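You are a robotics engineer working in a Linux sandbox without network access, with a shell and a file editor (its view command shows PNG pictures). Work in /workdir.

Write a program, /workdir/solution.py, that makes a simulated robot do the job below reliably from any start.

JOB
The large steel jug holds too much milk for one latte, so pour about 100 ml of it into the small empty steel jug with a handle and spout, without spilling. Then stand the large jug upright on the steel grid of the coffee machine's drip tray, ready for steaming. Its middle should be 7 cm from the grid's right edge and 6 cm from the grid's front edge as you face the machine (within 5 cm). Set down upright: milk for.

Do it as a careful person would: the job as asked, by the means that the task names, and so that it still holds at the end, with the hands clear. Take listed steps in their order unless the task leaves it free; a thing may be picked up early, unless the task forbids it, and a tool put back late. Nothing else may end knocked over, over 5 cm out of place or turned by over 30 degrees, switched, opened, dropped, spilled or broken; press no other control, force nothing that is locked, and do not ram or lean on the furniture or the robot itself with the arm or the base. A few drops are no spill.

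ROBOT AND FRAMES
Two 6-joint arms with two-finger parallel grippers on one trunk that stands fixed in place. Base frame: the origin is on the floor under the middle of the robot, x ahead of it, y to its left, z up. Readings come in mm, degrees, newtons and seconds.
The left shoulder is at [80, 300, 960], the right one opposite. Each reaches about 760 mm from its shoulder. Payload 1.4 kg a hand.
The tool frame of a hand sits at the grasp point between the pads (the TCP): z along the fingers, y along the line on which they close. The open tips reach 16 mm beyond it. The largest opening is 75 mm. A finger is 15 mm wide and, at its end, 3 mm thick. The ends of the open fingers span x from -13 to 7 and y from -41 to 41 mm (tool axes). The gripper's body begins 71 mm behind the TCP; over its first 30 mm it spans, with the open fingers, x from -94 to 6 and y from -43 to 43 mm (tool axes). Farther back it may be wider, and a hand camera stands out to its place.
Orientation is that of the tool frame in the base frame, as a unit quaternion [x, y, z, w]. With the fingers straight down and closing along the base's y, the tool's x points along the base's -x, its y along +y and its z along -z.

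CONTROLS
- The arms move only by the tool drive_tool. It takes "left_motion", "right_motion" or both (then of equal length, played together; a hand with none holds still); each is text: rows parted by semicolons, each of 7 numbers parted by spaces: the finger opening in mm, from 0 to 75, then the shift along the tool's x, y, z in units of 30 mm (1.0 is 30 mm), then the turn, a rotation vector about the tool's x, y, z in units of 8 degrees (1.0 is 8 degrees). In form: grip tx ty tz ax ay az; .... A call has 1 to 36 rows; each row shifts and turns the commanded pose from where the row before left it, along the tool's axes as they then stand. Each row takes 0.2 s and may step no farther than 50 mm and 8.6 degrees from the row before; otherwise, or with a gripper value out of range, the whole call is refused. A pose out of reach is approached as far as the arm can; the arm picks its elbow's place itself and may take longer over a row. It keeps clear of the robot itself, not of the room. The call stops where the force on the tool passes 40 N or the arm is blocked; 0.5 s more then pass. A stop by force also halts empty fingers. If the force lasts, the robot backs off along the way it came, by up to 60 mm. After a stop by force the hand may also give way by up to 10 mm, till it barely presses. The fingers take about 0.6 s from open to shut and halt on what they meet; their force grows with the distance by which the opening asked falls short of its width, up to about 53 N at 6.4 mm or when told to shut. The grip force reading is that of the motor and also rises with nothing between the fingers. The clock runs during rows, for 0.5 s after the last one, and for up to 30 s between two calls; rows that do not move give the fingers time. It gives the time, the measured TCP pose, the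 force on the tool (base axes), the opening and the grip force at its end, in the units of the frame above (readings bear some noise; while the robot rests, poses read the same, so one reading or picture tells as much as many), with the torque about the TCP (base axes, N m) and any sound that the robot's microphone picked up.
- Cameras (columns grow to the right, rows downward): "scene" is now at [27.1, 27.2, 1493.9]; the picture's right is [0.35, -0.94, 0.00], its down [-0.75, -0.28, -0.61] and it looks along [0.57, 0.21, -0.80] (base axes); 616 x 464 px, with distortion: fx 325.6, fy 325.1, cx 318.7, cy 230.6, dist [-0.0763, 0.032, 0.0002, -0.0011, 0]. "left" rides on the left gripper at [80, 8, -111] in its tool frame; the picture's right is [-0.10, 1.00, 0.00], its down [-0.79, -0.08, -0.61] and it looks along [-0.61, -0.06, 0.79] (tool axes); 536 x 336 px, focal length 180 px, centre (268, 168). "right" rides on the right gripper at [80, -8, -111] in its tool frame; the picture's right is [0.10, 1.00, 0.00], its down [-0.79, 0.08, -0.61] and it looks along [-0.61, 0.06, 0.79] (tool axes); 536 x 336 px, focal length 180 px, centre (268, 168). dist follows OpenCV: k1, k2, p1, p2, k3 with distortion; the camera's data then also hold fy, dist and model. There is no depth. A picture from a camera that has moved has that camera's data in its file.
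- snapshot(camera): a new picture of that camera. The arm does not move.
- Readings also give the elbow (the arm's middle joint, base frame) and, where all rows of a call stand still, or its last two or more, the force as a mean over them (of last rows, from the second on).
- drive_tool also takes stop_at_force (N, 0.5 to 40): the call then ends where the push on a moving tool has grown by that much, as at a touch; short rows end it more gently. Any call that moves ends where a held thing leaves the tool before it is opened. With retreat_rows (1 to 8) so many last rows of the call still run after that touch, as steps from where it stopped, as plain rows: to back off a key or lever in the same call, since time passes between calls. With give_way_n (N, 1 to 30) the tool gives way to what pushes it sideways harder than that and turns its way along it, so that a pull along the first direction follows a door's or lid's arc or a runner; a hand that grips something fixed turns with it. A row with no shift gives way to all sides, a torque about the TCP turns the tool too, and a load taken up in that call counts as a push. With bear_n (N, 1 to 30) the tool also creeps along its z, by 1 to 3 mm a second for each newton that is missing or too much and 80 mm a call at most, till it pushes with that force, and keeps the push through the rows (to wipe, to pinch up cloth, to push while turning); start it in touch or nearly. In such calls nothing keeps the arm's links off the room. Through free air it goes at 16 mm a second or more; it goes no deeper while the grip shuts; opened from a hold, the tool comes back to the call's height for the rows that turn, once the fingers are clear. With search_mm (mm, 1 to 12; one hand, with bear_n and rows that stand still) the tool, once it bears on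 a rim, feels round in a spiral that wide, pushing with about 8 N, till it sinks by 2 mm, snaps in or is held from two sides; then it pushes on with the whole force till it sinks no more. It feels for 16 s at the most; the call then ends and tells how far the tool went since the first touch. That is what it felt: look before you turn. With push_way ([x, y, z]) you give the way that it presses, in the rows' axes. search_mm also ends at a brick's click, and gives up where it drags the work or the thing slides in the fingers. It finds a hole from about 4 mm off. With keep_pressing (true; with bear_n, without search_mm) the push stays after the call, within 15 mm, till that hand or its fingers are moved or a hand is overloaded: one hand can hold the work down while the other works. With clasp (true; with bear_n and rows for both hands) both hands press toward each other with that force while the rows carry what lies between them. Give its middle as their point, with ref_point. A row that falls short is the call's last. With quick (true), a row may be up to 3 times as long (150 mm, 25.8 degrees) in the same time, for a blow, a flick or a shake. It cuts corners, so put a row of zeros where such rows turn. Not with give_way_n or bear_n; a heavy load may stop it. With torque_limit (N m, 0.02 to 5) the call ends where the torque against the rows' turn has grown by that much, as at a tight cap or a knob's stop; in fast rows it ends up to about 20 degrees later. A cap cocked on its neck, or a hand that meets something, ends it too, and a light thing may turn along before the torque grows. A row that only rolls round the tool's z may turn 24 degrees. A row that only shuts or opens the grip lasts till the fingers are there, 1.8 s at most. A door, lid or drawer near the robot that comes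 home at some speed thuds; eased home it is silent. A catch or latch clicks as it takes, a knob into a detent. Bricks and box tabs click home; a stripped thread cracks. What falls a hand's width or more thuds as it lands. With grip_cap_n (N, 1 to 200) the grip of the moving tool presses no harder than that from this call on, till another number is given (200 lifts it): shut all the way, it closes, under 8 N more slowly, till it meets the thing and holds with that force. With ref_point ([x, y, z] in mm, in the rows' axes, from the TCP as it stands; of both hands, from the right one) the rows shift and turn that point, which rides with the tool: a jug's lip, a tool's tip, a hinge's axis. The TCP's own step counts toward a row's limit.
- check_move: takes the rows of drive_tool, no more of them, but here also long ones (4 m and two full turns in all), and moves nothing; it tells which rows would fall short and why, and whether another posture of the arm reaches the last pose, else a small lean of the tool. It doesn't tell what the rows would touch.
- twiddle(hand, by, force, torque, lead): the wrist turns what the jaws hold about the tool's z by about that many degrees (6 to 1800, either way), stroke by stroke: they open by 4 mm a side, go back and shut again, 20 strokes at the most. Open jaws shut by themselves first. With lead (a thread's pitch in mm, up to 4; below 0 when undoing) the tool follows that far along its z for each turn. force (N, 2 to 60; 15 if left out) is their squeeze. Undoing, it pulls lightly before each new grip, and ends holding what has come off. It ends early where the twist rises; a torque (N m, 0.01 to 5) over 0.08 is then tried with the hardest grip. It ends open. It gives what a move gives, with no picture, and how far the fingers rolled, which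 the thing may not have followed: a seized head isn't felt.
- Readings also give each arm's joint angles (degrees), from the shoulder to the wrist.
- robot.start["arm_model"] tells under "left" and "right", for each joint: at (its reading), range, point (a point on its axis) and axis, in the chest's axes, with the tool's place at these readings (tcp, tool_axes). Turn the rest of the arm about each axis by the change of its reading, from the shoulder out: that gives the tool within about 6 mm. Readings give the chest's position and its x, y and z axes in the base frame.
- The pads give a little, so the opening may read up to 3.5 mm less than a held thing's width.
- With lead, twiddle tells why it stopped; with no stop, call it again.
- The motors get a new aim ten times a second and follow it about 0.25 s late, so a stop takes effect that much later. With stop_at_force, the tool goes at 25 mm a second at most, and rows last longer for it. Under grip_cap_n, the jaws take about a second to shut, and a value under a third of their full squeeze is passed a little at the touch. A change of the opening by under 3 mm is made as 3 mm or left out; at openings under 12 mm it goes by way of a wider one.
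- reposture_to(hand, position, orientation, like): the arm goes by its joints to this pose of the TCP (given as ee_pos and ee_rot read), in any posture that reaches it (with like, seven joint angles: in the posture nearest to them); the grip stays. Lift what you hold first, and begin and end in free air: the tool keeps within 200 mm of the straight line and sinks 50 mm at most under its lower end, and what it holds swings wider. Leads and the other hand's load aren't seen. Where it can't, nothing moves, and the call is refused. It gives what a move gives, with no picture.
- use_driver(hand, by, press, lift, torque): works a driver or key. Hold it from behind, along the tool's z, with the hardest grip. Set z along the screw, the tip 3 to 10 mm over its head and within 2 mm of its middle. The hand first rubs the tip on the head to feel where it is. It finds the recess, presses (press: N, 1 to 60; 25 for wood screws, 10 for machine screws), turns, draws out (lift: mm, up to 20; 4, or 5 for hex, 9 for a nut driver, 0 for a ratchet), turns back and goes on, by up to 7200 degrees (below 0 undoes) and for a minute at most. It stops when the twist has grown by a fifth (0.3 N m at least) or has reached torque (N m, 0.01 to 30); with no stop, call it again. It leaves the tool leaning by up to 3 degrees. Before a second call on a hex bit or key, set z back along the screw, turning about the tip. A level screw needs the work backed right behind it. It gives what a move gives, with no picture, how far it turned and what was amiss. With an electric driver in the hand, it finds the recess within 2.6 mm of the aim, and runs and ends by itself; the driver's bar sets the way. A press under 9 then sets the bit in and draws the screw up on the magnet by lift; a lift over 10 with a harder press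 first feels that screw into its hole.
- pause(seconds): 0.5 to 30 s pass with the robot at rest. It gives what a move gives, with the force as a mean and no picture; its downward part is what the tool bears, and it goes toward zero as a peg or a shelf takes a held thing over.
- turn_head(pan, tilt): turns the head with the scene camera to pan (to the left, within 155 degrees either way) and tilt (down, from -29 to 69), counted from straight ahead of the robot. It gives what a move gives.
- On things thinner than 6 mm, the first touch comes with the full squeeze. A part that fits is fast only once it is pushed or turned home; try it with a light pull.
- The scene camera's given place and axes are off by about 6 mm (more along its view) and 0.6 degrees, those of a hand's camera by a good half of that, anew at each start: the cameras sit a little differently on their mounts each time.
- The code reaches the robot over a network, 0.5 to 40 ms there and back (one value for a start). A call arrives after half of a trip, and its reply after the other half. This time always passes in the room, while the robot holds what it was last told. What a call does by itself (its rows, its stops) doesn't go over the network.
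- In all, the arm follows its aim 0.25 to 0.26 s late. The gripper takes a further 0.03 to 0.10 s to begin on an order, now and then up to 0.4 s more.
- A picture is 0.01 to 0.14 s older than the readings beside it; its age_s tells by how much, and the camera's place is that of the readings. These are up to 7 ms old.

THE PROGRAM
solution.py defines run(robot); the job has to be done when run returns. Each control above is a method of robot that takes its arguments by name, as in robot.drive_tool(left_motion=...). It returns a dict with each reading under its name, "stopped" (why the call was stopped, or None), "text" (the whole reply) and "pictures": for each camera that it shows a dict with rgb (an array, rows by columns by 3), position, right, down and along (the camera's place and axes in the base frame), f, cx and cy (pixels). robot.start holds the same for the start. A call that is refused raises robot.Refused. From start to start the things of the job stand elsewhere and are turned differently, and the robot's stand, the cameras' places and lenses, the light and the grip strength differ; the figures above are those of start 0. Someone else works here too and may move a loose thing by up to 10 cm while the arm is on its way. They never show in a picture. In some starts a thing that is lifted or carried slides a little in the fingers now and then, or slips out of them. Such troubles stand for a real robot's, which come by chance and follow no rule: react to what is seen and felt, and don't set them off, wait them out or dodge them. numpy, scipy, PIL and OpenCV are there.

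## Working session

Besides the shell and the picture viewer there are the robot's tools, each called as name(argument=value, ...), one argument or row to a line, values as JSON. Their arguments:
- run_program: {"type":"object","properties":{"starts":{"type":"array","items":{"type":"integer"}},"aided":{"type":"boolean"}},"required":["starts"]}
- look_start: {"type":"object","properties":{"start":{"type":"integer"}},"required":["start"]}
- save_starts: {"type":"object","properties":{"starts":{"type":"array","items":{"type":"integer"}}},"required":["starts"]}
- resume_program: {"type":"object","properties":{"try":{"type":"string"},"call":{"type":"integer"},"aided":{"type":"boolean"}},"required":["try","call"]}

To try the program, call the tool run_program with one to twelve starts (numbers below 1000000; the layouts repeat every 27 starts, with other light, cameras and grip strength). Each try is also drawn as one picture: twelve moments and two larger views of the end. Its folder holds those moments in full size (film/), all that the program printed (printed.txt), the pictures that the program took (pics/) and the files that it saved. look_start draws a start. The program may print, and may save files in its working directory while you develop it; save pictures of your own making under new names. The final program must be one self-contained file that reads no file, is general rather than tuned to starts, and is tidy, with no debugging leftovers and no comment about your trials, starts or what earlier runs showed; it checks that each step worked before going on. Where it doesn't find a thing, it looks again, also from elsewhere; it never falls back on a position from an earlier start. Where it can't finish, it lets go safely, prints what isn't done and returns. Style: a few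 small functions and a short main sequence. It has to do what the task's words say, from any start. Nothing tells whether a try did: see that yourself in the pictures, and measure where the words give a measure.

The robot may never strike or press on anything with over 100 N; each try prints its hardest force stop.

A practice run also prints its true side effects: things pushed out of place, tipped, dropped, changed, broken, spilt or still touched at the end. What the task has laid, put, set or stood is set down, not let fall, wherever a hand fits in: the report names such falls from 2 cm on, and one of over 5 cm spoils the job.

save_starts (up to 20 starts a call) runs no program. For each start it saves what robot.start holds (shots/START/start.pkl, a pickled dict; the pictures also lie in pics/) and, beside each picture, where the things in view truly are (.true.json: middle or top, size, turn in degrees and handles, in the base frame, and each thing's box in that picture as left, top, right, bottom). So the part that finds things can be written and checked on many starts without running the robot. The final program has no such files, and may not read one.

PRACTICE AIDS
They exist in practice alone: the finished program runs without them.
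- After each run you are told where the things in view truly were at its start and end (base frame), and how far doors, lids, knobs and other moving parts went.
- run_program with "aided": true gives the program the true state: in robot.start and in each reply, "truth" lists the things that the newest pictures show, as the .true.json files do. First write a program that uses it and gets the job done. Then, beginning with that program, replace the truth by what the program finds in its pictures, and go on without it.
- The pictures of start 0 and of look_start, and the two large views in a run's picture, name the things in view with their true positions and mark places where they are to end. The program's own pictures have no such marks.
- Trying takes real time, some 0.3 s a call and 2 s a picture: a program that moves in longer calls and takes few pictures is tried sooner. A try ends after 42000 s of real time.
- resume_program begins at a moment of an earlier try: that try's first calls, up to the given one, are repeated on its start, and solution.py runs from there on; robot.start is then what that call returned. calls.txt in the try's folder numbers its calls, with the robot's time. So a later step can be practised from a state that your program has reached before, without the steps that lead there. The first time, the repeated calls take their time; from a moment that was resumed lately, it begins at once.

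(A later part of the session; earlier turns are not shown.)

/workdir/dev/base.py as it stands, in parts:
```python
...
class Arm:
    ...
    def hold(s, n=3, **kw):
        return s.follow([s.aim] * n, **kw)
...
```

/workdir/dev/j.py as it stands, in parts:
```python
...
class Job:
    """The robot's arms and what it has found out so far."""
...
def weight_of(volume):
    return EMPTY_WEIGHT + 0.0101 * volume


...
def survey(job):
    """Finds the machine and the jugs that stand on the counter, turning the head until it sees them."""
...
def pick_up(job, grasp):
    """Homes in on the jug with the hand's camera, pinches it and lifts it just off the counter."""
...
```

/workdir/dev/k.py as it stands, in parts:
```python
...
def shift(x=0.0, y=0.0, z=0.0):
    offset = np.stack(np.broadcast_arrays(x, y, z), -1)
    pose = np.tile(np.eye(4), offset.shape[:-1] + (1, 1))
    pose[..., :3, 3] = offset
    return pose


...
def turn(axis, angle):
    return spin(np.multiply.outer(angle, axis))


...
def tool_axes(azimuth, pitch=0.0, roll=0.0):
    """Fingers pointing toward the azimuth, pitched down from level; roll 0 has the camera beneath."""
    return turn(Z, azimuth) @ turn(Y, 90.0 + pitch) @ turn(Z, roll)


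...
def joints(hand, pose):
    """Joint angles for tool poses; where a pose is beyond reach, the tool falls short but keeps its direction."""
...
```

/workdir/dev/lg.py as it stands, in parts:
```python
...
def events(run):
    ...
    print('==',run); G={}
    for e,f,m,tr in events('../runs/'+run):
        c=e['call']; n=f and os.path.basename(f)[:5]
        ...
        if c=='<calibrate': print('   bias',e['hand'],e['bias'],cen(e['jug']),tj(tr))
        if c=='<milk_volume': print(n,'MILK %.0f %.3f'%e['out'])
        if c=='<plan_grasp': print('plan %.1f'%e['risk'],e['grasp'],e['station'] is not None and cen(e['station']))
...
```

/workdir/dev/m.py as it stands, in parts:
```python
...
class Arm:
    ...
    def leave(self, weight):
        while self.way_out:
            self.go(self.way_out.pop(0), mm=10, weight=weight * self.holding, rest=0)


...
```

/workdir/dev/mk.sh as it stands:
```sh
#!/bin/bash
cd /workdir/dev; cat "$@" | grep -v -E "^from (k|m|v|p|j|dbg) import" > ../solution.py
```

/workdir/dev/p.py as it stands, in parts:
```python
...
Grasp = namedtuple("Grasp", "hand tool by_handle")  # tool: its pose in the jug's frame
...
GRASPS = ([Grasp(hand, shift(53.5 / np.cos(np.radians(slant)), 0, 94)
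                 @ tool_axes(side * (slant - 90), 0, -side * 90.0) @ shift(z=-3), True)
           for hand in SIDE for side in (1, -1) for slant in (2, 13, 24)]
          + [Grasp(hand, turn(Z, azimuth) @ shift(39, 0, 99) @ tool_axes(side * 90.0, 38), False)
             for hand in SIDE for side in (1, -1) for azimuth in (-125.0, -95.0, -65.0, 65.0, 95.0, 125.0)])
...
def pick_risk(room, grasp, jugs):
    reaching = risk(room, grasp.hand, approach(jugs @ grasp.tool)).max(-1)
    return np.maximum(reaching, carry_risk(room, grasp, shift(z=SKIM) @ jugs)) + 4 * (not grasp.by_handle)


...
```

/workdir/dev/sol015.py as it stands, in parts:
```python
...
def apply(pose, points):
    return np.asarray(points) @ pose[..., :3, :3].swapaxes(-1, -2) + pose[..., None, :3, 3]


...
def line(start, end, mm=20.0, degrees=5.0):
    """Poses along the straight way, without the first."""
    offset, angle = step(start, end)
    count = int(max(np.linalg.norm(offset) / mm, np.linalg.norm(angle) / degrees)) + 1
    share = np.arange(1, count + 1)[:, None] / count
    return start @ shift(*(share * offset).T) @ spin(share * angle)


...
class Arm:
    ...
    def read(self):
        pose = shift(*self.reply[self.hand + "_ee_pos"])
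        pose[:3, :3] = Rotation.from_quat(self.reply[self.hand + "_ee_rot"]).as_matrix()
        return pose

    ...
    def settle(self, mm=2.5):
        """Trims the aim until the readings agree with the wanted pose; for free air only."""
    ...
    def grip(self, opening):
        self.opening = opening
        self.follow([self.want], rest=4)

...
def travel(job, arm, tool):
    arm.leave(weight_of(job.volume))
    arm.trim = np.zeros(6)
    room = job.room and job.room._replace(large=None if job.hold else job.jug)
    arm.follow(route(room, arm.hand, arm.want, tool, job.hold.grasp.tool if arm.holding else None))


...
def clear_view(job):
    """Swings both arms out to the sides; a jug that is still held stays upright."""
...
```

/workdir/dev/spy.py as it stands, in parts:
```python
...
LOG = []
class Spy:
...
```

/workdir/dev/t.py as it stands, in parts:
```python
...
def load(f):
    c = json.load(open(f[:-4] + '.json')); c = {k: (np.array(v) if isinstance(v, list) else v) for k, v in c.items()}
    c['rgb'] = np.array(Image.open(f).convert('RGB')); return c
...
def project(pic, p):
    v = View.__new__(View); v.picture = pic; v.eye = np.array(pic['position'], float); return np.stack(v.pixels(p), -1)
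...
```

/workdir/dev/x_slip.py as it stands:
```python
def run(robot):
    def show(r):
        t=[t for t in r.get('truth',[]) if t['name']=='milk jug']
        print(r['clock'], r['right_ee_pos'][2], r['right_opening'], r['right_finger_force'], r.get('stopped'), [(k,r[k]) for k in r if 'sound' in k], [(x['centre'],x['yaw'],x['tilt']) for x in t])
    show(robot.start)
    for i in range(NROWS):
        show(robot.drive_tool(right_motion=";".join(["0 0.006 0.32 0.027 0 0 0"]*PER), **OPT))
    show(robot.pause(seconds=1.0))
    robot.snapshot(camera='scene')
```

View /tmp/a.png

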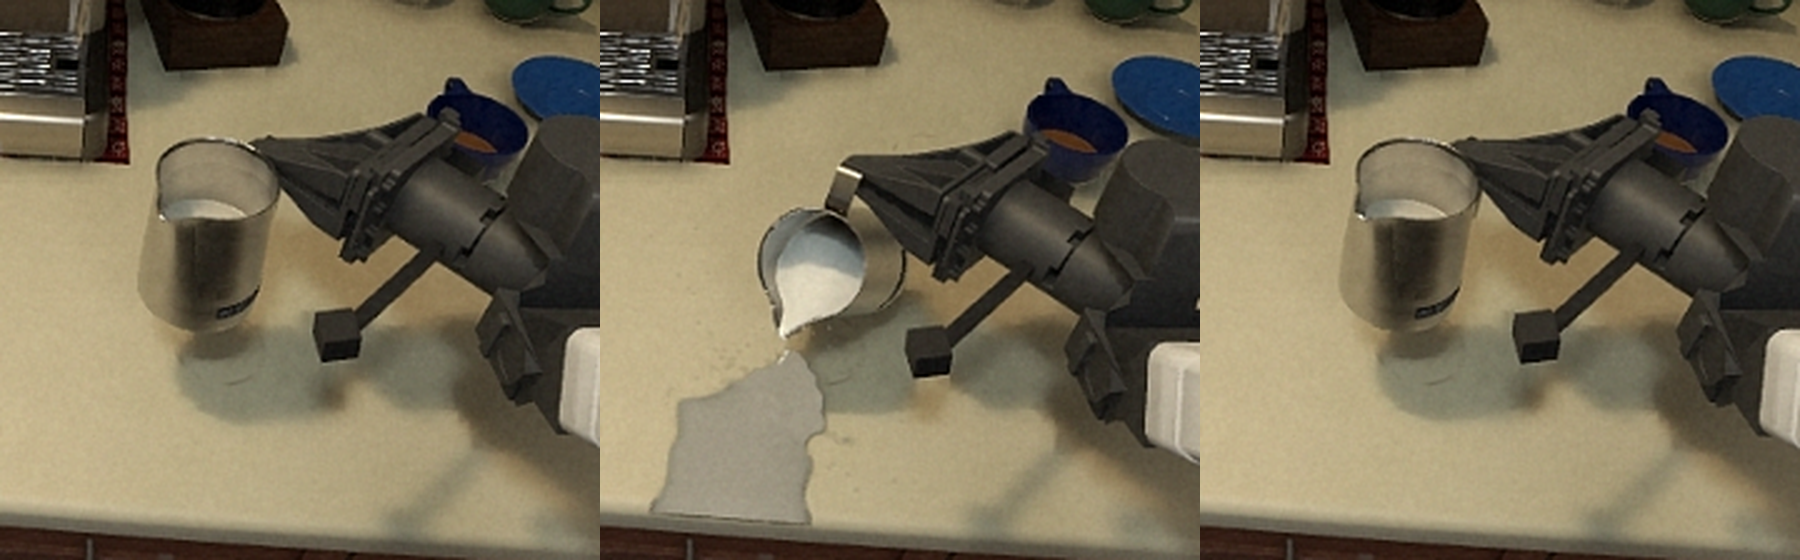

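```bash
cd /workdir/dev; python3 - <<'E'
from lg import *
ims=[]
for run in ['015_start0','015_start4','015_start2']:
    tool=None
    for e,f,m,tr in events('../runs/'+run):
        if e['call']=='<find': tool=e['tool']
        if e['call']=='<milk_volume':
            pic=load(f); T=e['jug']@tool
            s=np.sign(T[2,1])
            zs,xs=np.meshgrid(np.arange(30,-90,-.2),np.arange(-95,30,.2))
            P=apply(T,np.stack([xs,s*3+0*xs,zs],-1).reshape(-1,3)); u=project(pic,P).reshape(xs.shape+(2,)).astype(np.float32)
            im=cv2.remap((255*(pic['rgb']/255.)**.6).astype(np.uint8),u[...,0],u[...,1],cv2.INTER_CUBIC)
            for z in range(30,-90,-10): cv2.line(im,((30-z)*5,0),((30-z)*5,624),(255,0,0) if z==0 else (0,160,255),1); cv2.putText(im,str(z),((30-z)*5+2,12),0,.4,(0,0,0),1)
            for x in range(-90,30,10): cv2.line(im,(0,(x+95)*5),(600,(x+95)*5),(255,0,0) if x==0 else (0,160,255),1); cv2.putText(im,str(x),(2,(x+95)*5-2),0,.4,(0,0,0),1)
            ims.append(im); break
Image.fromarray(np.hstack(ims)).save('/tmp/a.png')
E
```

```text
(no output)
```

View /tmp/a.png

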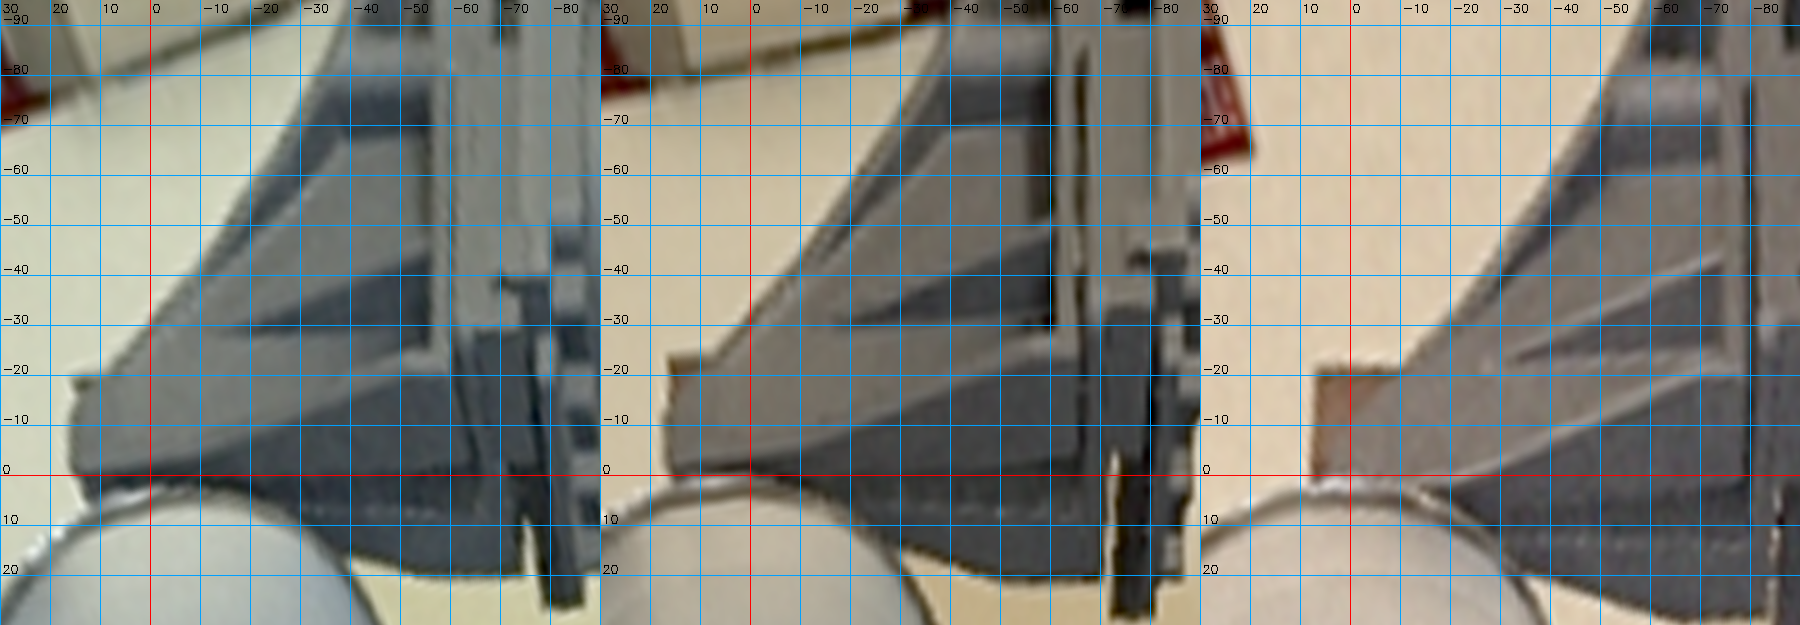

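```bash
cd /workdir/dev; cat > x_fin.py <<'E'
def run(robot):
    job = Job(robot); clear_view(job); robot.turn_head(pan=5, tilt=45); robot.pause(seconds=.5)
    arm = job.arms['left']; eye = np.array(robot.snapshot(camera='scene')['pictures']['scene']['position'])
    ray = np.array([np.cos(np.radians(50)), 0, -np.sin(np.radians(50))])
    T = shift(*(eye + 300 * ray)); T[:3, 2] = -Y; T[:3, 1] = ray; T[:3, 0] = np.cross(T[:3, 1], T[:3, 2])
    print(joints('left', T))
    travel(job, arm, T); arm.settle(3); arm.grip(0); robot.snapshot(camera='scene'); print(arm.read.tolist())
    arm.go(T @ turn(Z, -90)); arm.settle(3); robot.snapshot(camera='scene'); print(arm.read.tolist())
E
python3 - <<'E'
from k import *
eye=np.array([27,10,1494.]);ray = np.array([np.cos(np.radians(50)), 0, -np.sin(np.radians(50))])
T = shift(*(eye + 300 * ray)); T[:3, 2] = -Y; T[:3, 1] = ray; T[:3, 0] = np.cross(T[:3, 1], T[:3, 2])
print(joints('left',T),joints('left',T@turn(Z,-90)),joints('left',T@turn(Z,90)))
E
```

```text
[ 32.563127   -22.40031873 105.64814599   6.75217274  32.563127
  50.        ] [ 33.30616014 -26.73196776 122.58635982  -5.85439207  33.30616014
 140.        ] [ 43.21455878 -31.72724574 108.78592712  12.94131862  43.21455878
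 -40.        ]
```

```bash
cd /workdir/dev; sed -i 's/turn(Z, -90)/turn(Z, 90)/' x_fin.py; ./mk.sh k.py v.py p.py m.py j.py x_fin.py
```

```text
(no output)
```

run_program(
  starts=[0],
  aided=true,
)

```text
start 0: the program ran to its end; ended at 24 s after 11 calls; force stops 0; side effects: none; picture: runs/029_start0/film.png
truly, at the start (base frame, mm): milk jug middle [411.0, -17.0, 955.0], turned -180.0 degrees; small milk jug middle [571.0, 259.0, 945.0], turned 8.0 degrees; brewing spot top [792.0, 122.0, 961.0], turned -90.0 degrees; top coffee cabinet drawer middle [555.0, 100.0, 771.0], slid to 0.0 (shut 0.0, open 475.0)
truly, at the end (base frame, mm): milk jug middle [411.0, -17.0, 955.0], turned -180.0 degrees; small milk jug middle [571.0, 259.0, 945.0], turned 8.0 degrees; brewing spot top [792.0, 122.0, 961.0], turned -90.0 degrees
truly, parts that move: top coffee cabinet drawer slides from 0 (shut) to 475 (open) mm: 0 at the start, 0 to 0 on the way, 0 at the end
[ 31.48855971 -19.25487959 101.15120521   8.10367437  31.48855971
  50.        ]
[[-0.7763189200320698, 0.6302885259405435, -0.008081365474855162, 229.6], [0.005244290361342163, -0.006361926012120024, -0.9999660110803881, 8.3], [-0.6303185161637307, -0.7763349148177696, 0.0016334674895983822, 1276.4], [0.0, 0.0, 0.0, 1.0]]
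[[0.6401697979875721, 0.7682269463848961, 0.0031604734913036614, 231.7], [0.0019610528114920034, 0.0024798022555105326, -0.9999950024138341, 8.7], [-0.7682309444538288, 0.6401727965392715, 8.096089588732758e-05, 1276.2], [0.0, 0.0, 0.0, 1.0]]
```

```bash
cd /workdir/dev; python3 - <<'E'
from lg import *
fs=sorted(glob.glob('../runs/029_start0/pics/*scene.png'))[-2:]
Ts=[np.array(eval(l)) for l in open('../runs/029_start0/printed.txt') if l.startswith('[[')]
ims=[]
for f,T,k in zip(fs,Ts,(0,1)):
    pic=load(f); S=8
    zs,xs=np.meshgrid(np.arange(30,-80,-1/S),np.arange(-70,30,1/S) if k==0 else np.arange(-50,50,1/S))
    P=apply(T,np.stack([xs,0*xs,zs] if k==0 else [0*xs,xs,zs],-1).reshape(-1,3)); u=project(pic,P).reshape(xs.shape+(2,)).astype(np.float32)
    im=cv2.remap((255*(pic['rgb']/255.)**.6).astype(np.uint8),u[...,0],u[...,1],cv2.INTER_CUBIC); x0=int(xs.min())
    for z in range(30,-80,-10): cv2.line(im,((30-z)*S,0),((30-z)*S,800),(255,0,0) if z==0 else (0,160,255),1); cv2.putText(im,str(z),((30-z)*S+2,12),0,.4,(0,0,0),1)
    for x in range(x0,x0+100,10): cv2.line(im,(0,(x-x0)*S),(900,(x-x0)*S),(255,0,0) if x==0 else (0,160,255),1); cv2.putText(im,str(x),(2,(x-x0)*S-2),0,.4,(0,0,0),1)
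    ims.append(im)
Image.fromarray(np.hstack(ims)).save('/tmp/a.png')
E
```

```text
(no output)
```

View /tmp/a.png

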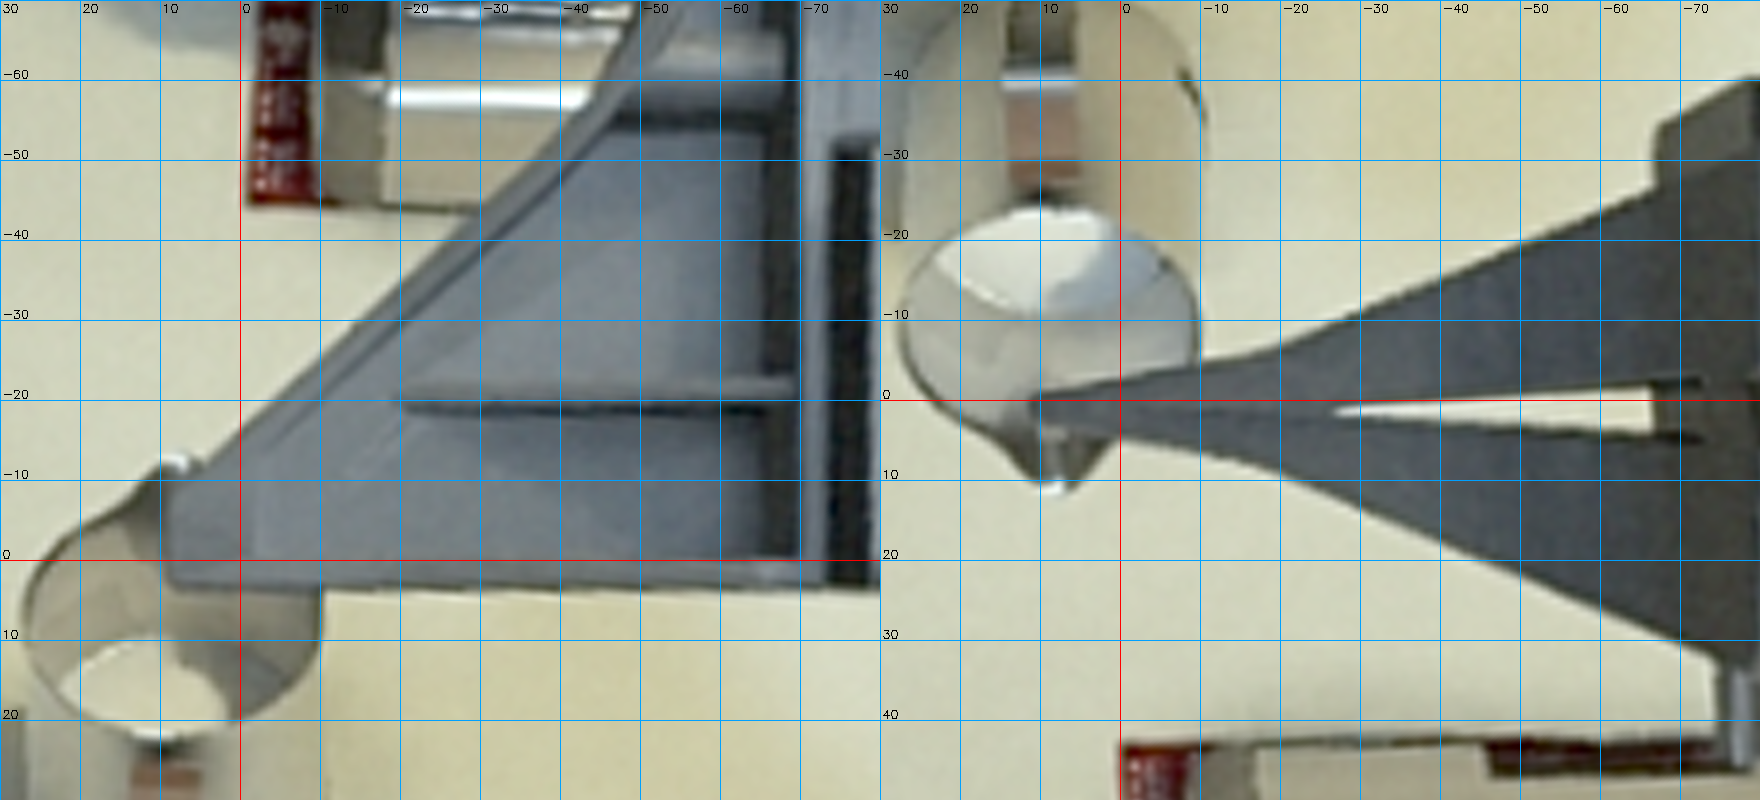

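```bash
cd /workdir/dev; cat > x_gr.py <<'E'
def run(robot):
    robot = Spy(robot)
    try:
        job = Job(robot); survey(job)
        side, slant = -1, 26
        g = Grasp('right', turn(Z, side * slant) @ shift(51, 0, 94) @ tool_axes(-side * 90.0, 0, -side * 90.0) @ shift(z=22), True)
        print(pick_risk(job.room, g, job.jug), g.tool.round(2), GRASPS[11].tool.round(2))
        pick_up(job, g); arm = job.hold.arm
        arm.leave(weight_of(job.volume)); print(arm.reply['right_opening'])
        robot.pause(seconds=1.0); robot.snapshot(camera='scene')
    finally: pickle.dump(LOG, open('log.pkl', 'wb'))
E
python3 - <<'E'
from p import *
side,slant=-1,24
np.set_printoptions(suppress=True,precision=2)
print(turn(Z, side * slant) @ shift(53.5, 0, 94) @ tool_axes(-side * 90.0, 0, -side * 90.0) @ shift(z=20.8)); print(GRASPS[11].tool)
E
./mk.sh k.py v.py p.py m.py j.py spy.py x_gr.py
```

```text
[[-0.91 -0.    0.41 57.33]
 [ 0.41 -0.    0.91 -2.76]
 [-0.    1.    0.   94.  ]
 [ 0.    0.    0.    1.  ]]
[[-0.91 -0.    0.41 57.34]
 [ 0.41 -0.    0.91 -2.74]
 [-0.    1.    0.   94.  ]
 [ 0.    0.    0.    1.  ]]
```

run_program(
  starts=[11],
  aided=true,
)

```text
start 11: the program ran to its end; ended at 36 s after 17 calls; force stops 0; side effects: milk jug is still touched; picture: runs/030_start11/film.png
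truly, at the start (base frame, mm): milk jug middle [463.0, -100.0, 955.0], turned -46.0 degrees; small milk jug middle [500.0, 172.0, 945.0], turned 152.0 degrees; brewing spot top [792.0, 72.0, 961.0], turned -90.0 degrees; top coffee cabinet drawer middle [555.0, 50.0, 771.0], slid to 0.0 (shut 0.0, open 475.0); tumbler middle [735.0, 360.0, 946.0], turned -90.0 degrees
truly, at the end (base frame, mm): milk jug middle [462.0, -99.0, 1066.0], turned -46.0 degrees; small milk jug middle [500.0, 172.0, 945.0], turned 152.0 degrees; brewing spot top [792.0, 72.0, 961.0], turned -90.0 degrees; steam wand middle [757.0, 4.0, 1097.0], turned to -0.0 degrees (shut 0.0, open 45.0); two-cup button middle [749.0, 24.0, 1180.0], slid to -0.0 (shut 0.0, open 2.0); one-cup button middle [749.0, 55.0, 1180.0], slid to -0.0 (shut 0.0, open 2.0); program button middle [749.0, 86.0, 1180.0], slid to -0.0 (shut 0.0, open 2.0); steam dial middle [818.0, -26.0, 1185.0], turned to 0.0 degrees (shut 0.0, open 60.0); dose dial middle [743.0, 131.0, 1176.0], turned to 60.0 degrees (shut 0.0, open 60.0); top coffee cabinet drawer middle [555.0, 50.0, 771.0], slid to 0.0 (shut 0.0, open 475.0); grind button middle [746.0, 174.0, 1168.0], slid to -0.0 (shut 0.0, open 2.0); blue latte cup middle [747.0, -400.0, 932.0], turned 0.0 degrees; drip tray middle [774.0, 131.0, 935.0], turned -90.0 degrees; power button middle [752.0, 174.0, 1192.0], slid to -0.0 (shut 0.0, open 2.0); espresso cup middle [835.0, 25.0, 1263.0], turned -150.0 degrees; drip grid middle [790.0, 131.0, 959.0], turned -90.0 degrees
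truly, parts that move: top coffee cabinet drawer slides from 0 (shut) to 475 (open) mm: 0 at the start, 0 to 0 on the way, 0 at the end; steam wand turns from 0 (shut) to 45 (open) degrees: -0 at the start, -0 to -0 on the way, -0 at the end; two-cup button slides from 0 (shut) to 2 (open) mm: -0 at the start, -0 to -0 on the way, -0 at the end; one-cup button slides from 0 (shut) to 2 (open) mm: -0 at the start, -0 to -0 on the way, -0 at the end; program button slides from 0 (shut) to 2 (open) mm: -0 at the start, -0 to -0 on the way, -0 at the end; steam dial turns from 0 (shut) to 60 (open) degrees: 0 at the start, 0 to 0 on the way, 0 at the end; dose dial turns from 0 (shut) to 60 (open) degrees: 60 at the start, 60 to 60 on the way, 60 at the end; grind button slides from 0 (shut) to 2 (open) mm: -0 at the start, -0 to -0 on the way, -0 at the end
1.5094737665636009 [[-0.9 -0.   0.4 55.5]
 [ 0.4 -0.   0.9 -2.6]
 [-0.   1.   0.  94. ]
 [ 0.   0.   0.   1. ]] [[-0.9 -0.   0.4 57.3]
 [ 0.4 -0.   0.9 -2.7]
 [-0.   1.   0.  94. ]
 [ 0.   0.   0.   1. ]]
2.9
```

```bash
cd /workdir; tail -7 runs/030_start11/calls.txt; (echo "NROWS=7;PER=1;OPT=dict()"; cat dev/x_slip.py) > solution.py
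```

```text
11 24.8 s drive_tool
12 27.2 s drive_tool
13 28.9 s drive_tool
14 32.1 s drive_tool
15 34.8 s drive_tool
16 36.4 s pause
17 36.4 s snapshot
```

resume_program(
  try="030_start11",
  call=14,
  aided=true,
)

```text
start 11: the program ran to its end; ended at 39 s after 9 calls; force stops 0; side effects: milk jug is still touched; picture: runs/031_start11/film.png
truly, at the start (base frame, mm): milk jug middle [463.0, -100.0, 955.0], turned -46.0 degrees; small milk jug middle [500.0, 172.0, 945.0], turned 152.0 degrees; brewing spot top [792.0, 72.0, 961.0], turned -90.0 degrees; top coffee cabinet drawer middle [555.0, 50.0, 771.0], slid to 0.0 (shut 0.0, open 475.0); tumbler middle [735.0, 360.0, 946.0], turned -90.0 degrees
truly, at the end (base frame, mm): milk jug middle [458.0, -103.0, 1027.0], turned -46.0 degrees; small milk jug middle [500.0, 172.0, 945.0], turned 152.0 degrees; brewing spot top [792.0, 72.0, 961.0], turned -90.0 degrees; steam wand middle [757.0, 4.0, 1097.0], turned to -0.0 degrees (shut 0.0, open 45.0); two-cup button middle [749.0, 24.0, 1180.0], slid to -0.0 (shut 0.0, open 2.0); one-cup button middle [749.0, 55.0, 1180.0], slid to -0.0 (shut 0.0, open 2.0); program button middle [749.0, 86.0, 1180.0], slid to -0.0 (shut 0.0, open 2.0); top coffee cabinet drawer middle [555.0, 50.0, 771.0], slid to 0.0 (shut 0.0, open 475.0); steam dial middle [818.0, -26.0, 1185.0], turned to 0.0 degrees (shut 0.0, open 60.0); dose dial middle [743.0, 131.0, 1176.0], turned to 60.0 degrees (shut 0.0, open 60.0); blue latte cup middle [747.0, -400.0, 932.0], turned 0.0 degrees; drip tray middle [774.0, 131.0, 935.0], turned -90.0 degrees; grind button middle [746.0, 174.0, 1168.0], slid to -0.0 (shut 0.0, open 2.0); drip grid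 middle [790.0, 131.0, 959.0], turned -90.0 degrees; power button middle [752.0, 174.0, 1192.0], slid to -0.0 (shut 0.0, open 2.0); espresso cup middle [835.0, 25.0, 1263.0], turned -150.0 degrees
truly, parts that move: top coffee cabinet drawer slides from 0 (shut) to 475 (open) mm: 0 at the start, 0 to 0 on the way, 0 at the end; steam wand turns from 0 (shut) to 45 (open) degrees: -0 at the start, -0 to -0 on the way, -0 at the end; two-cup button slides from 0 (shut) to 2 (open) mm: -0 at the start, -0 to -0 on the way, -0 at the end; one-cup button slides from 0 (shut) to 2 (open) mm: -0 at the start, -0 to -0 on the way, -0 at the end; program button slides from 0 (shut) to 2 (open) mm: -0 at the start, -0 to -0 on the way, -0 at the end; steam dial turns from 0 (shut) to 60 (open) degrees: 0 at the start, 0 to 0 on the way, 0 at the end; dose dial turns from 0 (shut) to 60 (open) degrees: 60 at the start, 60 to 60 on the way, 60 at the end; grind button slides from 0 (shut) to 2 (open) mm: -0 at the start, -0 to -0 on the way, -0 at the end
32.1 1036.3 2.9 56.1 None [] [([463.0, -100.0, 963.0], -46.0, 1)]
32.8 1048.5 2.9 55.8 None [] [([463.0, -100.0, 974.0], -46.0, 1)]
33.5 1056.7 2.9 56.2 None [] [([461.0, -100.0, 982.0], -46.0, 1)]
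34.3 1066.8 2.9 56.0 None [] [([460.0, -100.0, 992.0], -46.0, 1)]
35.0 1075.0 2.9 56.1 None [] [([460.0, -100.0, 1000.0], -46.0, 1)]
35.8 1084.2 2.9 55.8 None [] [([459.0, -101.0, 1010.0], -46.0, 1)]
36.5 1093.5 2.9 56.1 None [] [([458.0, -101.0, 1019.0], -46.0, 1)]
37.2 1102.0 2.9 55.6 None [] [([458.0, -103.0, 1027.0], -46.0, 1)]
38.8 1102.0 2.9 55.6 None [] [([458.0, -103.0, 1027.0], -46.0, 1)]
```

```bash
cd /workdir; cat > solution.py <<'E'
def run(robot):
    prev=None
    for i in range(110):
        s=1 if (i//5)%2==0 else -1
        r=robot.drive_tool(right_motion=f"0 {0.25*s} 0 0 0 0 0")
        t=[t for t in r.get('truth',[]) if t['name']=='milk jug'][0]
        cur=(r['right_opening'],t['yaw'],t['tilt'],r['right_finger_force'])
        if prev is None or r['stopped'] or abs(cur[0]-prev[0])>.3 or abs(cur[1]-prev[1])>1.5 or abs(cur[2]-prev[2])>2 or abs(cur[3]-prev[3])>3: print(r['clock'],cur,t['centre'],r['stopped'])
        prev=cur
    robot.snapshot(camera='scene')
E
```

```text
(no output)
```

resume_program(
  try="030_start11",
  call=15,
  aided=true,
)

```text
start 11: the program ran to its end; ended at 116 s after 111 calls; force stops 0; side effects: milk jug is still touched; picture: runs/032_start11/film.png
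truly, at the start (base frame, mm): milk jug middle [463.0, -100.0, 955.0], turned -46.0 degrees; small milk jug middle [500.0, 172.0, 945.0], turned 152.0 degrees; brewing spot top [792.0, 72.0, 961.0], turned -90.0 degrees; top coffee cabinet drawer middle [555.0, 50.0, 771.0], slid to 0.0 (shut 0.0, open 475.0); tumbler middle [735.0, 360.0, 946.0], turned -90.0 degrees
truly, at the end (base frame, mm): milk jug middle [460.0, -97.0, 1068.0], turned -46.0 degrees; small milk jug middle [500.0, 172.0, 945.0], turned 152.0 degrees; brewing spot top [792.0, 72.0, 961.0], turned -90.0 degrees; steam wand middle [757.0, 4.0, 1097.0], turned to -0.0 degrees (shut 0.0, open 45.0); two-cup button middle [749.0, 24.0, 1180.0], slid to -0.0 (shut 0.0, open 2.0); one-cup button middle [749.0, 55.0, 1180.0], slid to -0.0 (shut 0.0, open 2.0); program button middle [749.0, 86.0, 1180.0], slid to -0.0 (shut 0.0, open 2.0); steam dial middle [818.0, -26.0, 1185.0], turned to 0.0 degrees (shut 0.0, open 60.0); dose dial middle [743.0, 131.0, 1176.0], turned to 60.0 degrees (shut 0.0, open 60.0); top coffee cabinet drawer middle [555.0, 50.0, 771.0], slid to 0.0 (shut 0.0, open 475.0); grind button middle [746.0, 174.0, 1168.0], slid to -0.0 (shut 0.0, open 2.0); drip tray middle [774.0, 131.0, 935.0], turned -90.0 degrees; power button middle [752.0, 174.0, 1192.0], slid to -0.0 (shut 0.0, open 2.0); blue latte cup middle [747.0, -400.0, 932.0], turned 0.0 degrees; espresso cup middle [835.0, 25.0, 1263.0], turned -150.0 degrees; drip grid middle [790.0, 131.0, 959.0], turned -90.0 degrees
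truly, parts that move: top coffee cabinet drawer slides from 0 (shut) to 475 (open) mm: 0 at the start, 0 to 0 on the way, 0 at the end; steam wand turns from 0 (shut) to 45 (open) degrees: -0 at the start, -0 to -0 on the way, -0 at the end; two-cup button slides from 0 (shut) to 2 (open) mm: -0 at the start, -0 to -0 on the way, -0 at the end; one-cup button slides from 0 (shut) to 2 (open) mm: -0 at the start, -0 to -0 on the way, -0 at the end; program button slides from 0 (shut) to 2 (open) mm: -0 at the start, -0 to -0 on the way, -0 at the end; steam dial turns from 0 (shut) to 60 (open) degrees: 0 at the start, 0 to 0 on the way, 0 at the end; dose dial turns from 0 (shut) to 60 (open) degrees: 60 at the start, 60 to 60 on the way, 60 at the end; second coffee cabinet drawer slides from 0 (shut) to 475 (open) mm: 0 at the start, 0 to 0 on the way, 0 at the end
35.6 (2.9, -45.0, 1, 56.3) [459.0, -91.0, 1066.0] None
```

```bash
cd /workdir; (echo "NROWS=16;PER=1;OPT=dict()"; sed 's/0 0.006 0.32 0.027/0 0.002 0.09 0.008/' dev/x_slip.py) > solution.py
```

```text
(no output)
```

resume_program(
  try="030_start11",
  call=14,
  aided=true,
)

```text
start 11: the program ran to its end; ended at 45 s after 18 calls; force stops 0; side effects: milk jug is still touched; picture: runs/033_start11/film.png
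truly, at the start (base frame, mm): milk jug middle [463.0, -100.0, 955.0], turned -46.0 degrees; small milk jug middle [500.0, 172.0, 945.0], turned 152.0 degrees; brewing spot top [792.0, 72.0, 961.0], turned -90.0 degrees; top coffee cabinet drawer middle [555.0, 50.0, 771.0], slid to 0.0 (shut 0.0, open 475.0); tumbler middle [735.0, 360.0, 946.0], turned -90.0 degrees
truly, at the end (base frame, mm): milk jug middle [458.0, -101.0, 1005.0], turned -46.0 degrees; small milk jug middle [500.0, 172.0, 945.0], turned 152.0 degrees; brewing spot top [792.0, 72.0, 961.0], turned -90.0 degrees; steam wand middle [757.0, 4.0, 1097.0], turned to -0.0 degrees (shut 0.0, open 45.0); two-cup button middle [749.0, 24.0, 1180.0], slid to -0.0 (shut 0.0, open 2.0); top coffee cabinet drawer middle [555.0, 50.0, 771.0], slid to 0.0 (shut 0.0, open 475.0); one-cup button middle [749.0, 55.0, 1180.0], slid to -0.0 (shut 0.0, open 2.0); program button middle [749.0, 86.0, 1180.0], slid to -0.0 (shut 0.0, open 2.0); steam dial middle [818.0, -26.0, 1185.0], turned to 0.0 degrees (shut 0.0, open 60.0); blue latte cup middle [747.0, -400.0, 932.0], turned 0.0 degrees; drip tray middle [774.0, 131.0, 935.0], turned -90.0 degrees; dose dial middle [743.0, 131.0, 1176.0], turned to 60.0 degrees (shut 0.0, open 60.0); drip grid middle [790.0, 131.0, 959.0], turned -90.0 degrees; grind button middle [746.0, 174.0, 1168.0], slid to -0.0 (shut 0.0, open 2.0); power button middle [752.0, 174.0, 1192.0], slid to -0.0 (shut 0.0, open 2.0); espresso cup middle [835.0, 25.0, 1263.0], turned -150.0 degrees
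truly, parts that move: top coffee cabinet drawer slides from 0 (shut) to 475 (open) mm: 0 at the start, 0 to 0 on the way, 0 at the end; steam wand turns from 0 (shut) to 45 (open) degrees: -0 at the start, -0 to -0 on the way, -0 at the end; two-cup button slides from 0 (shut) to 2 (open) mm: -0 at the start, -0 to -0 on the way, -0 at the end; one-cup button slides from 0 (shut) to 2 (open) mm: -0 at the start, -0 to -0 on the way, -0 at the end; program button slides from 0 (shut) to 2 (open) mm: -0 at the start, -0 to -0 on the way, -0 at the end; steam dial turns from 0 (shut) to 60 (open) degrees: 0 at the start, 0 to 0 on the way, 0 at the end; dose dial turns from 0 (shut) to 60 (open) degrees: 60 at the start, 60 to 60 on the way, 60 at the end; second coffee cabinet drawer slides from 0 (shut) to 475 (open) mm: 0 at the start, 0 to 0 on the way, 0 at the end
32.1 1036.3 2.9 56.1 None [] [([463.0, -100.0, 963.0], -46.0, 1)]
32.8 1041.0 2.9 55.8 None [] [([463.0, -100.0, 967.0], -46.0, 1)]
33.5 1044.1 2.9 56.2 None [] [([462.0, -100.0, 970.0], -46.0, 1)]
34.3 1045.9 2.9 56.0 None [] [([462.0, -100.0, 972.0], -46.0, 1)]
35.0 1049.0 2.9 56.1 None [] [([462.0, -100.0, 975.0], -46.0, 1)]
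35.8 1050.4 2.9 56.4 None [] [([461.0, -100.0, 976.0], -46.0, 1)]
36.5 1053.3 2.9 55.6 None [] [([461.0, -100.0, 979.0], -46.0, 1)]
37.2 1056.5 2.9 56.1 None [] [([461.0, -100.0, 982.0], -46.0, 1)]
38.0 1058.1 2.9 55.9 None [] [([461.0, -100.0, 984.0], -46.0, 1)]
38.7 1061.3 2.9 56.2 None [] [([461.0, -100.0, 987.0], -46.0, 1)]
39.5 1064.2 2.9 56.0 None [] [([460.0, -100.0, 990.0], -46.0, 1)]
40.2 1066.4 2.9 56.3 None [] [([460.0, -100.0, 992.0], -46.0, 1)]
41.0 1069.0 2.9 55.9 None [] [([460.0, -100.0, 995.0], -46.0, 1)]
41.7 1071.5 2.9 55.9 None [] [([460.0, -100.0, 997.0], -46.0, 1)]
42.4 1074.5 2.9 55.8 None [] [([459.0, -101.0, 1000.0], -46.0, 1)]
43.2 1076.1 2.9 55.8 None [] [([459.0, -101.0, 1002.0], -46.0, 1)]
43.9 1079.4 2.9 55.5 None [] [([458.0, -101.0, 1005.0], -46.0, 1)]
45.4 1079.3 2.9 56.5 None [] [([458.0, -101.0, 1005.0], -46.0, 1)]
```

resume_program(
  try="015_start11",
  call=14,
  aided=true,
)

```text
start 11: the program ran to its end; ended at 47 s after 18 calls; force stops 0; side effects: milk jug is still touched; picture: runs/034_start11/film.png
truly, at the start (base frame, mm): milk jug middle [463.0, -100.0, 955.0], turned -46.0 degrees; small milk jug middle [500.0, 172.0, 945.0], turned 152.0 degrees; brewing spot top [792.0, 72.0, 961.0], turned -90.0 degrees; top coffee cabinet drawer middle [555.0, 50.0, 771.0], slid to 0.0 (shut 0.0, open 475.0); tumbler middle [735.0, 360.0, 946.0], turned -90.0 degrees
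truly, at the end (base frame, mm): milk jug middle [457.0, -99.0, 1007.0], turned -40.0 degrees; small milk jug middle [500.0, 172.0, 945.0], turned 152.0 degrees; brewing spot top [792.0, 72.0, 961.0], turned -90.0 degrees; steam wand middle [757.0, 4.0, 1097.0], turned to -0.0 degrees (shut 0.0, open 45.0); two-cup button middle [749.0, 24.0, 1180.0], slid to -0.0 (shut 0.0, open 2.0); top coffee cabinet drawer middle [555.0, 50.0, 771.0], slid to 0.0 (shut 0.0, open 475.0); one-cup button middle [749.0, 55.0, 1180.0], slid to -0.0 (shut 0.0, open 2.0); program button middle [749.0, 86.0, 1180.0], slid to -0.0 (shut 0.0, open 2.0); steam dial middle [818.0, -26.0, 1185.0], turned to 0.0 degrees (shut 0.0, open 60.0); drip tray middle [774.0, 131.0, 935.0], turned -90.0 degrees; dose dial middle [743.0, 131.0, 1176.0], turned to 60.0 degrees (shut 0.0, open 60.0); blue latte cup middle [747.0, -400.0, 932.0], turned 0.0 degrees; drip grid middle [790.0, 131.0, 959.0], turned -90.0 degrees; grind button middle [746.0, 174.0, 1168.0], slid to -0.0 (shut 0.0, open 2.0); power button middle [752.0, 174.0, 1192.0], slid to -0.0 (shut 0.0, open 2.0); espresso cup middle [835.0, 25.0, 1263.0], turned -150.0 degrees
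truly, parts that move: top coffee cabinet drawer slides from 0 (shut) to 475 (open) mm: 0 at the start, 0 to 0 on the way, 0 at the end; steam wand turns from 0 (shut) to 45 (open) degrees: -0 at the start, -0 to -0 on the way, -0 at the end; two-cup button slides from 0 (shut) to 2 (open) mm: -0 at the start, -0 to -0 on the way, -0 at the end; one-cup button slides from 0 (shut) to 2 (open) mm: -0 at the start, -0 to -0 on the way, -0 at the end; program button slides from 0 (shut) to 2 (open) mm: -0 at the start, -0 to -0 on the way, -0 at the end; steam dial turns from 0 (shut) to 60 (open) degrees: 0 at the start, 0 to 0 on the way, 0 at the end; dose dial turns from 0 (shut) to 60 (open) degrees: 60 at the start, 60 to 60 on the way, 60 at the end; grind button slides from 0 (shut) to 2 (open) mm: -0 at the start, -0 to -0 on the way, -0 at the end
33.8 1031.7 2.9 56.1 None [] [([462.0, -99.0, 964.0], -45.0, 2)]
34.5 1034.4 2.9 55.8 None [] [([462.0, -99.0, 966.0], -45.0, 2)]
35.2 1039.1 2.9 56.2 None [] [([462.0, -99.0, 971.0], -45.0, 2)]
36.0 1040.9 2.9 56.3 None [] [([462.0, -99.0, 973.0], -45.0, 2)]
36.7 1042.9 2.9 56.0 None [] [([462.0, -99.0, 975.0], -45.0, 2)]
37.5 1046.0 2.9 56.1 None [] [([462.0, -99.0, 978.0], -45.0, 2)]
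38.2 1048.3 2.9 56.1 None [] [([461.0, -99.0, 980.0], -45.0, 2)]
38.9 1051.3 10.4 27.9 None [] [([472.0, -107.0, 972.0], -46.0, 14)]
39.7 1053.9 2.9 55.9 None [] [([458.0, -99.0, 986.0], -40.0, 2)]
40.4 1056.1 2.9 56.2 None [] [([458.0, -99.0, 988.0], -40.0, 2)]
41.1 1060.0 2.9 55.7 None [] [([457.0, -99.0, 992.0], -40.0, 2)]
41.9 1062.1 2.9 56.0 None [] [([457.0, -99.0, 994.0], -40.0, 2)]
42.6 1064.0 2.9 55.5 None [] [([457.0, -99.0, 996.0], -40.0, 2)]
43.4 1067.6 2.9 55.6 None [] [([457.0, -99.0, 999.0], -40.0, 2)]
44.1 1070.1 2.9 56.7 None [] [([457.0, -99.0, 1002.0], -40.0, 2)]
44.9 1072.2 2.9 55.9 None [] [([457.0, -99.0, 1004.0], -40.0, 2)]
45.6 1074.8 2.9 56.5 None [] [([457.0, -99.0, 1007.0], -40.0, 2)]
47.1 1074.8 2.9 56.1 None [] [([457.0, -99.0, 1007.0], -40.0, 2)]
```

```bash
cd /workdir/dev; head -8 ../runs/015_start11/calls.txt; ./mk.sh k.py v.py p.py m.py j.py spy.py x_gr.py
```

```text
1 4.2 s drive_tool
2 7.3 s drive_tool
3 8.4 s turn_head
4 9.5 s pause
5 9.5 s snapshot
6 20.9 s drive_tool
7 21.6 s drive_tool
8 21.6 s snapshot
```

resume_program(
  try="015_start11",
  call=1,
  aided=true,
)

```text
start 11: the program ran to its end; ended at 37 s after 17 calls; force stops 0; side effects: spilled 8 ml or g; milk jug is still touched; something was spilt; picture: runs/035_start11/film.png
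truly, at the start (base frame, mm): milk jug middle [463.0, -100.0, 955.0], turned -46.0 degrees; small milk jug middle [500.0, 172.0, 945.0], turned 152.0 degrees; brewing spot top [792.0, 72.0, 961.0], turned -90.0 degrees; top coffee cabinet drawer middle [555.0, 50.0, 771.0], slid to 0.0 (shut 0.0, open 475.0); tumbler middle [735.0, 360.0, 946.0], turned -90.0 degrees
truly, at the end (base frame, mm): milk jug middle [458.0, -91.0, 1067.0], turned -45.0 degrees; small milk jug middle [500.0, 172.0, 945.0], turned 152.0 degrees; brewing spot top [792.0, 72.0, 961.0], turned -90.0 degrees; steam wand middle [757.0, 4.0, 1097.0], turned to -0.0 degrees (shut 0.0, open 45.0); two-cup button middle [749.0, 24.0, 1180.0], slid to -0.0 (shut 0.0, open 2.0); one-cup button middle [749.0, 55.0, 1180.0], slid to -0.0 (shut 0.0, open 2.0); program button middle [749.0, 86.0, 1180.0], slid to -0.0 (shut 0.0, open 2.0); steam dial middle [818.0, -26.0, 1185.0], turned to 0.0 degrees (shut 0.0, open 60.0); dose dial middle [743.0, 131.0, 1176.0], turned to 60.0 degrees (shut 0.0, open 60.0); top coffee cabinet drawer middle [555.0, 50.0, 771.0], slid to 0.0 (shut 0.0, open 475.0); grind button middle [746.0, 174.0, 1168.0], slid to -0.0 (shut 0.0, open 2.0); drip tray middle [774.0, 131.0, 935.0], turned -90.0 degrees; power button middle [752.0, 174.0, 1192.0], slid to -0.0 (shut 0.0, open 2.0); blue latte cup middle [747.0, -400.0, 932.0], turned 0.0 degrees; espresso cup middle [835.0, 25.0, 1263.0], turned -150.0 degrees; drip grid middle [790.0, 131.0, 959.0], turned -90.0 degrees
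truly, parts that move: top coffee cabinet drawer slides from 0 (shut) to 475 (open) mm: 0 at the start, 0 to 0 on the way, 0 at the end; steam wand turns from 0 (shut) to 45 (open) degrees: -0 at the start, -0 to -0 on the way, -0 at the end; two-cup button slides from 0 (shut) to 2 (open) mm: -0 at the start, -0 to -0 on the way, -0 at the end; one-cup button slides from 0 (shut) to 2 (open) mm: -0 at the start, -0 to -0 on the way, -0 at the end; program button slides from 0 (shut) to 2 (open) mm: -0 at the start, -0 to -0 on the way, -0 at the end; steam dial turns from 0 (shut) to 60 (open) degrees: 0 at the start, 0 to 0 on the way, 0 at the end; dose dial turns from 0 (shut) to 60 (open) degrees: 60 at the start, 60 to 60 on the way, 60 at the end; grind button slides from 0 (shut) to 2 (open) mm: -0 at the start, -0 to -0 on the way, -0 at the end
1.5153670391538645 [[-0.9 -0.   0.4 55.5]
 [ 0.4 -0.   0.9 -2.6]
 [-0.   1.   0.  94. ]
 [ 0.   0.   0.   1. ]] [[-0.9 -0.   0.4 57.3]
 [ 0.4 -0.   0.9 -2.7]
 [-0.   1.   0.  94. ]
 [ 0.   0.   0.   1. ]]
2.9
```

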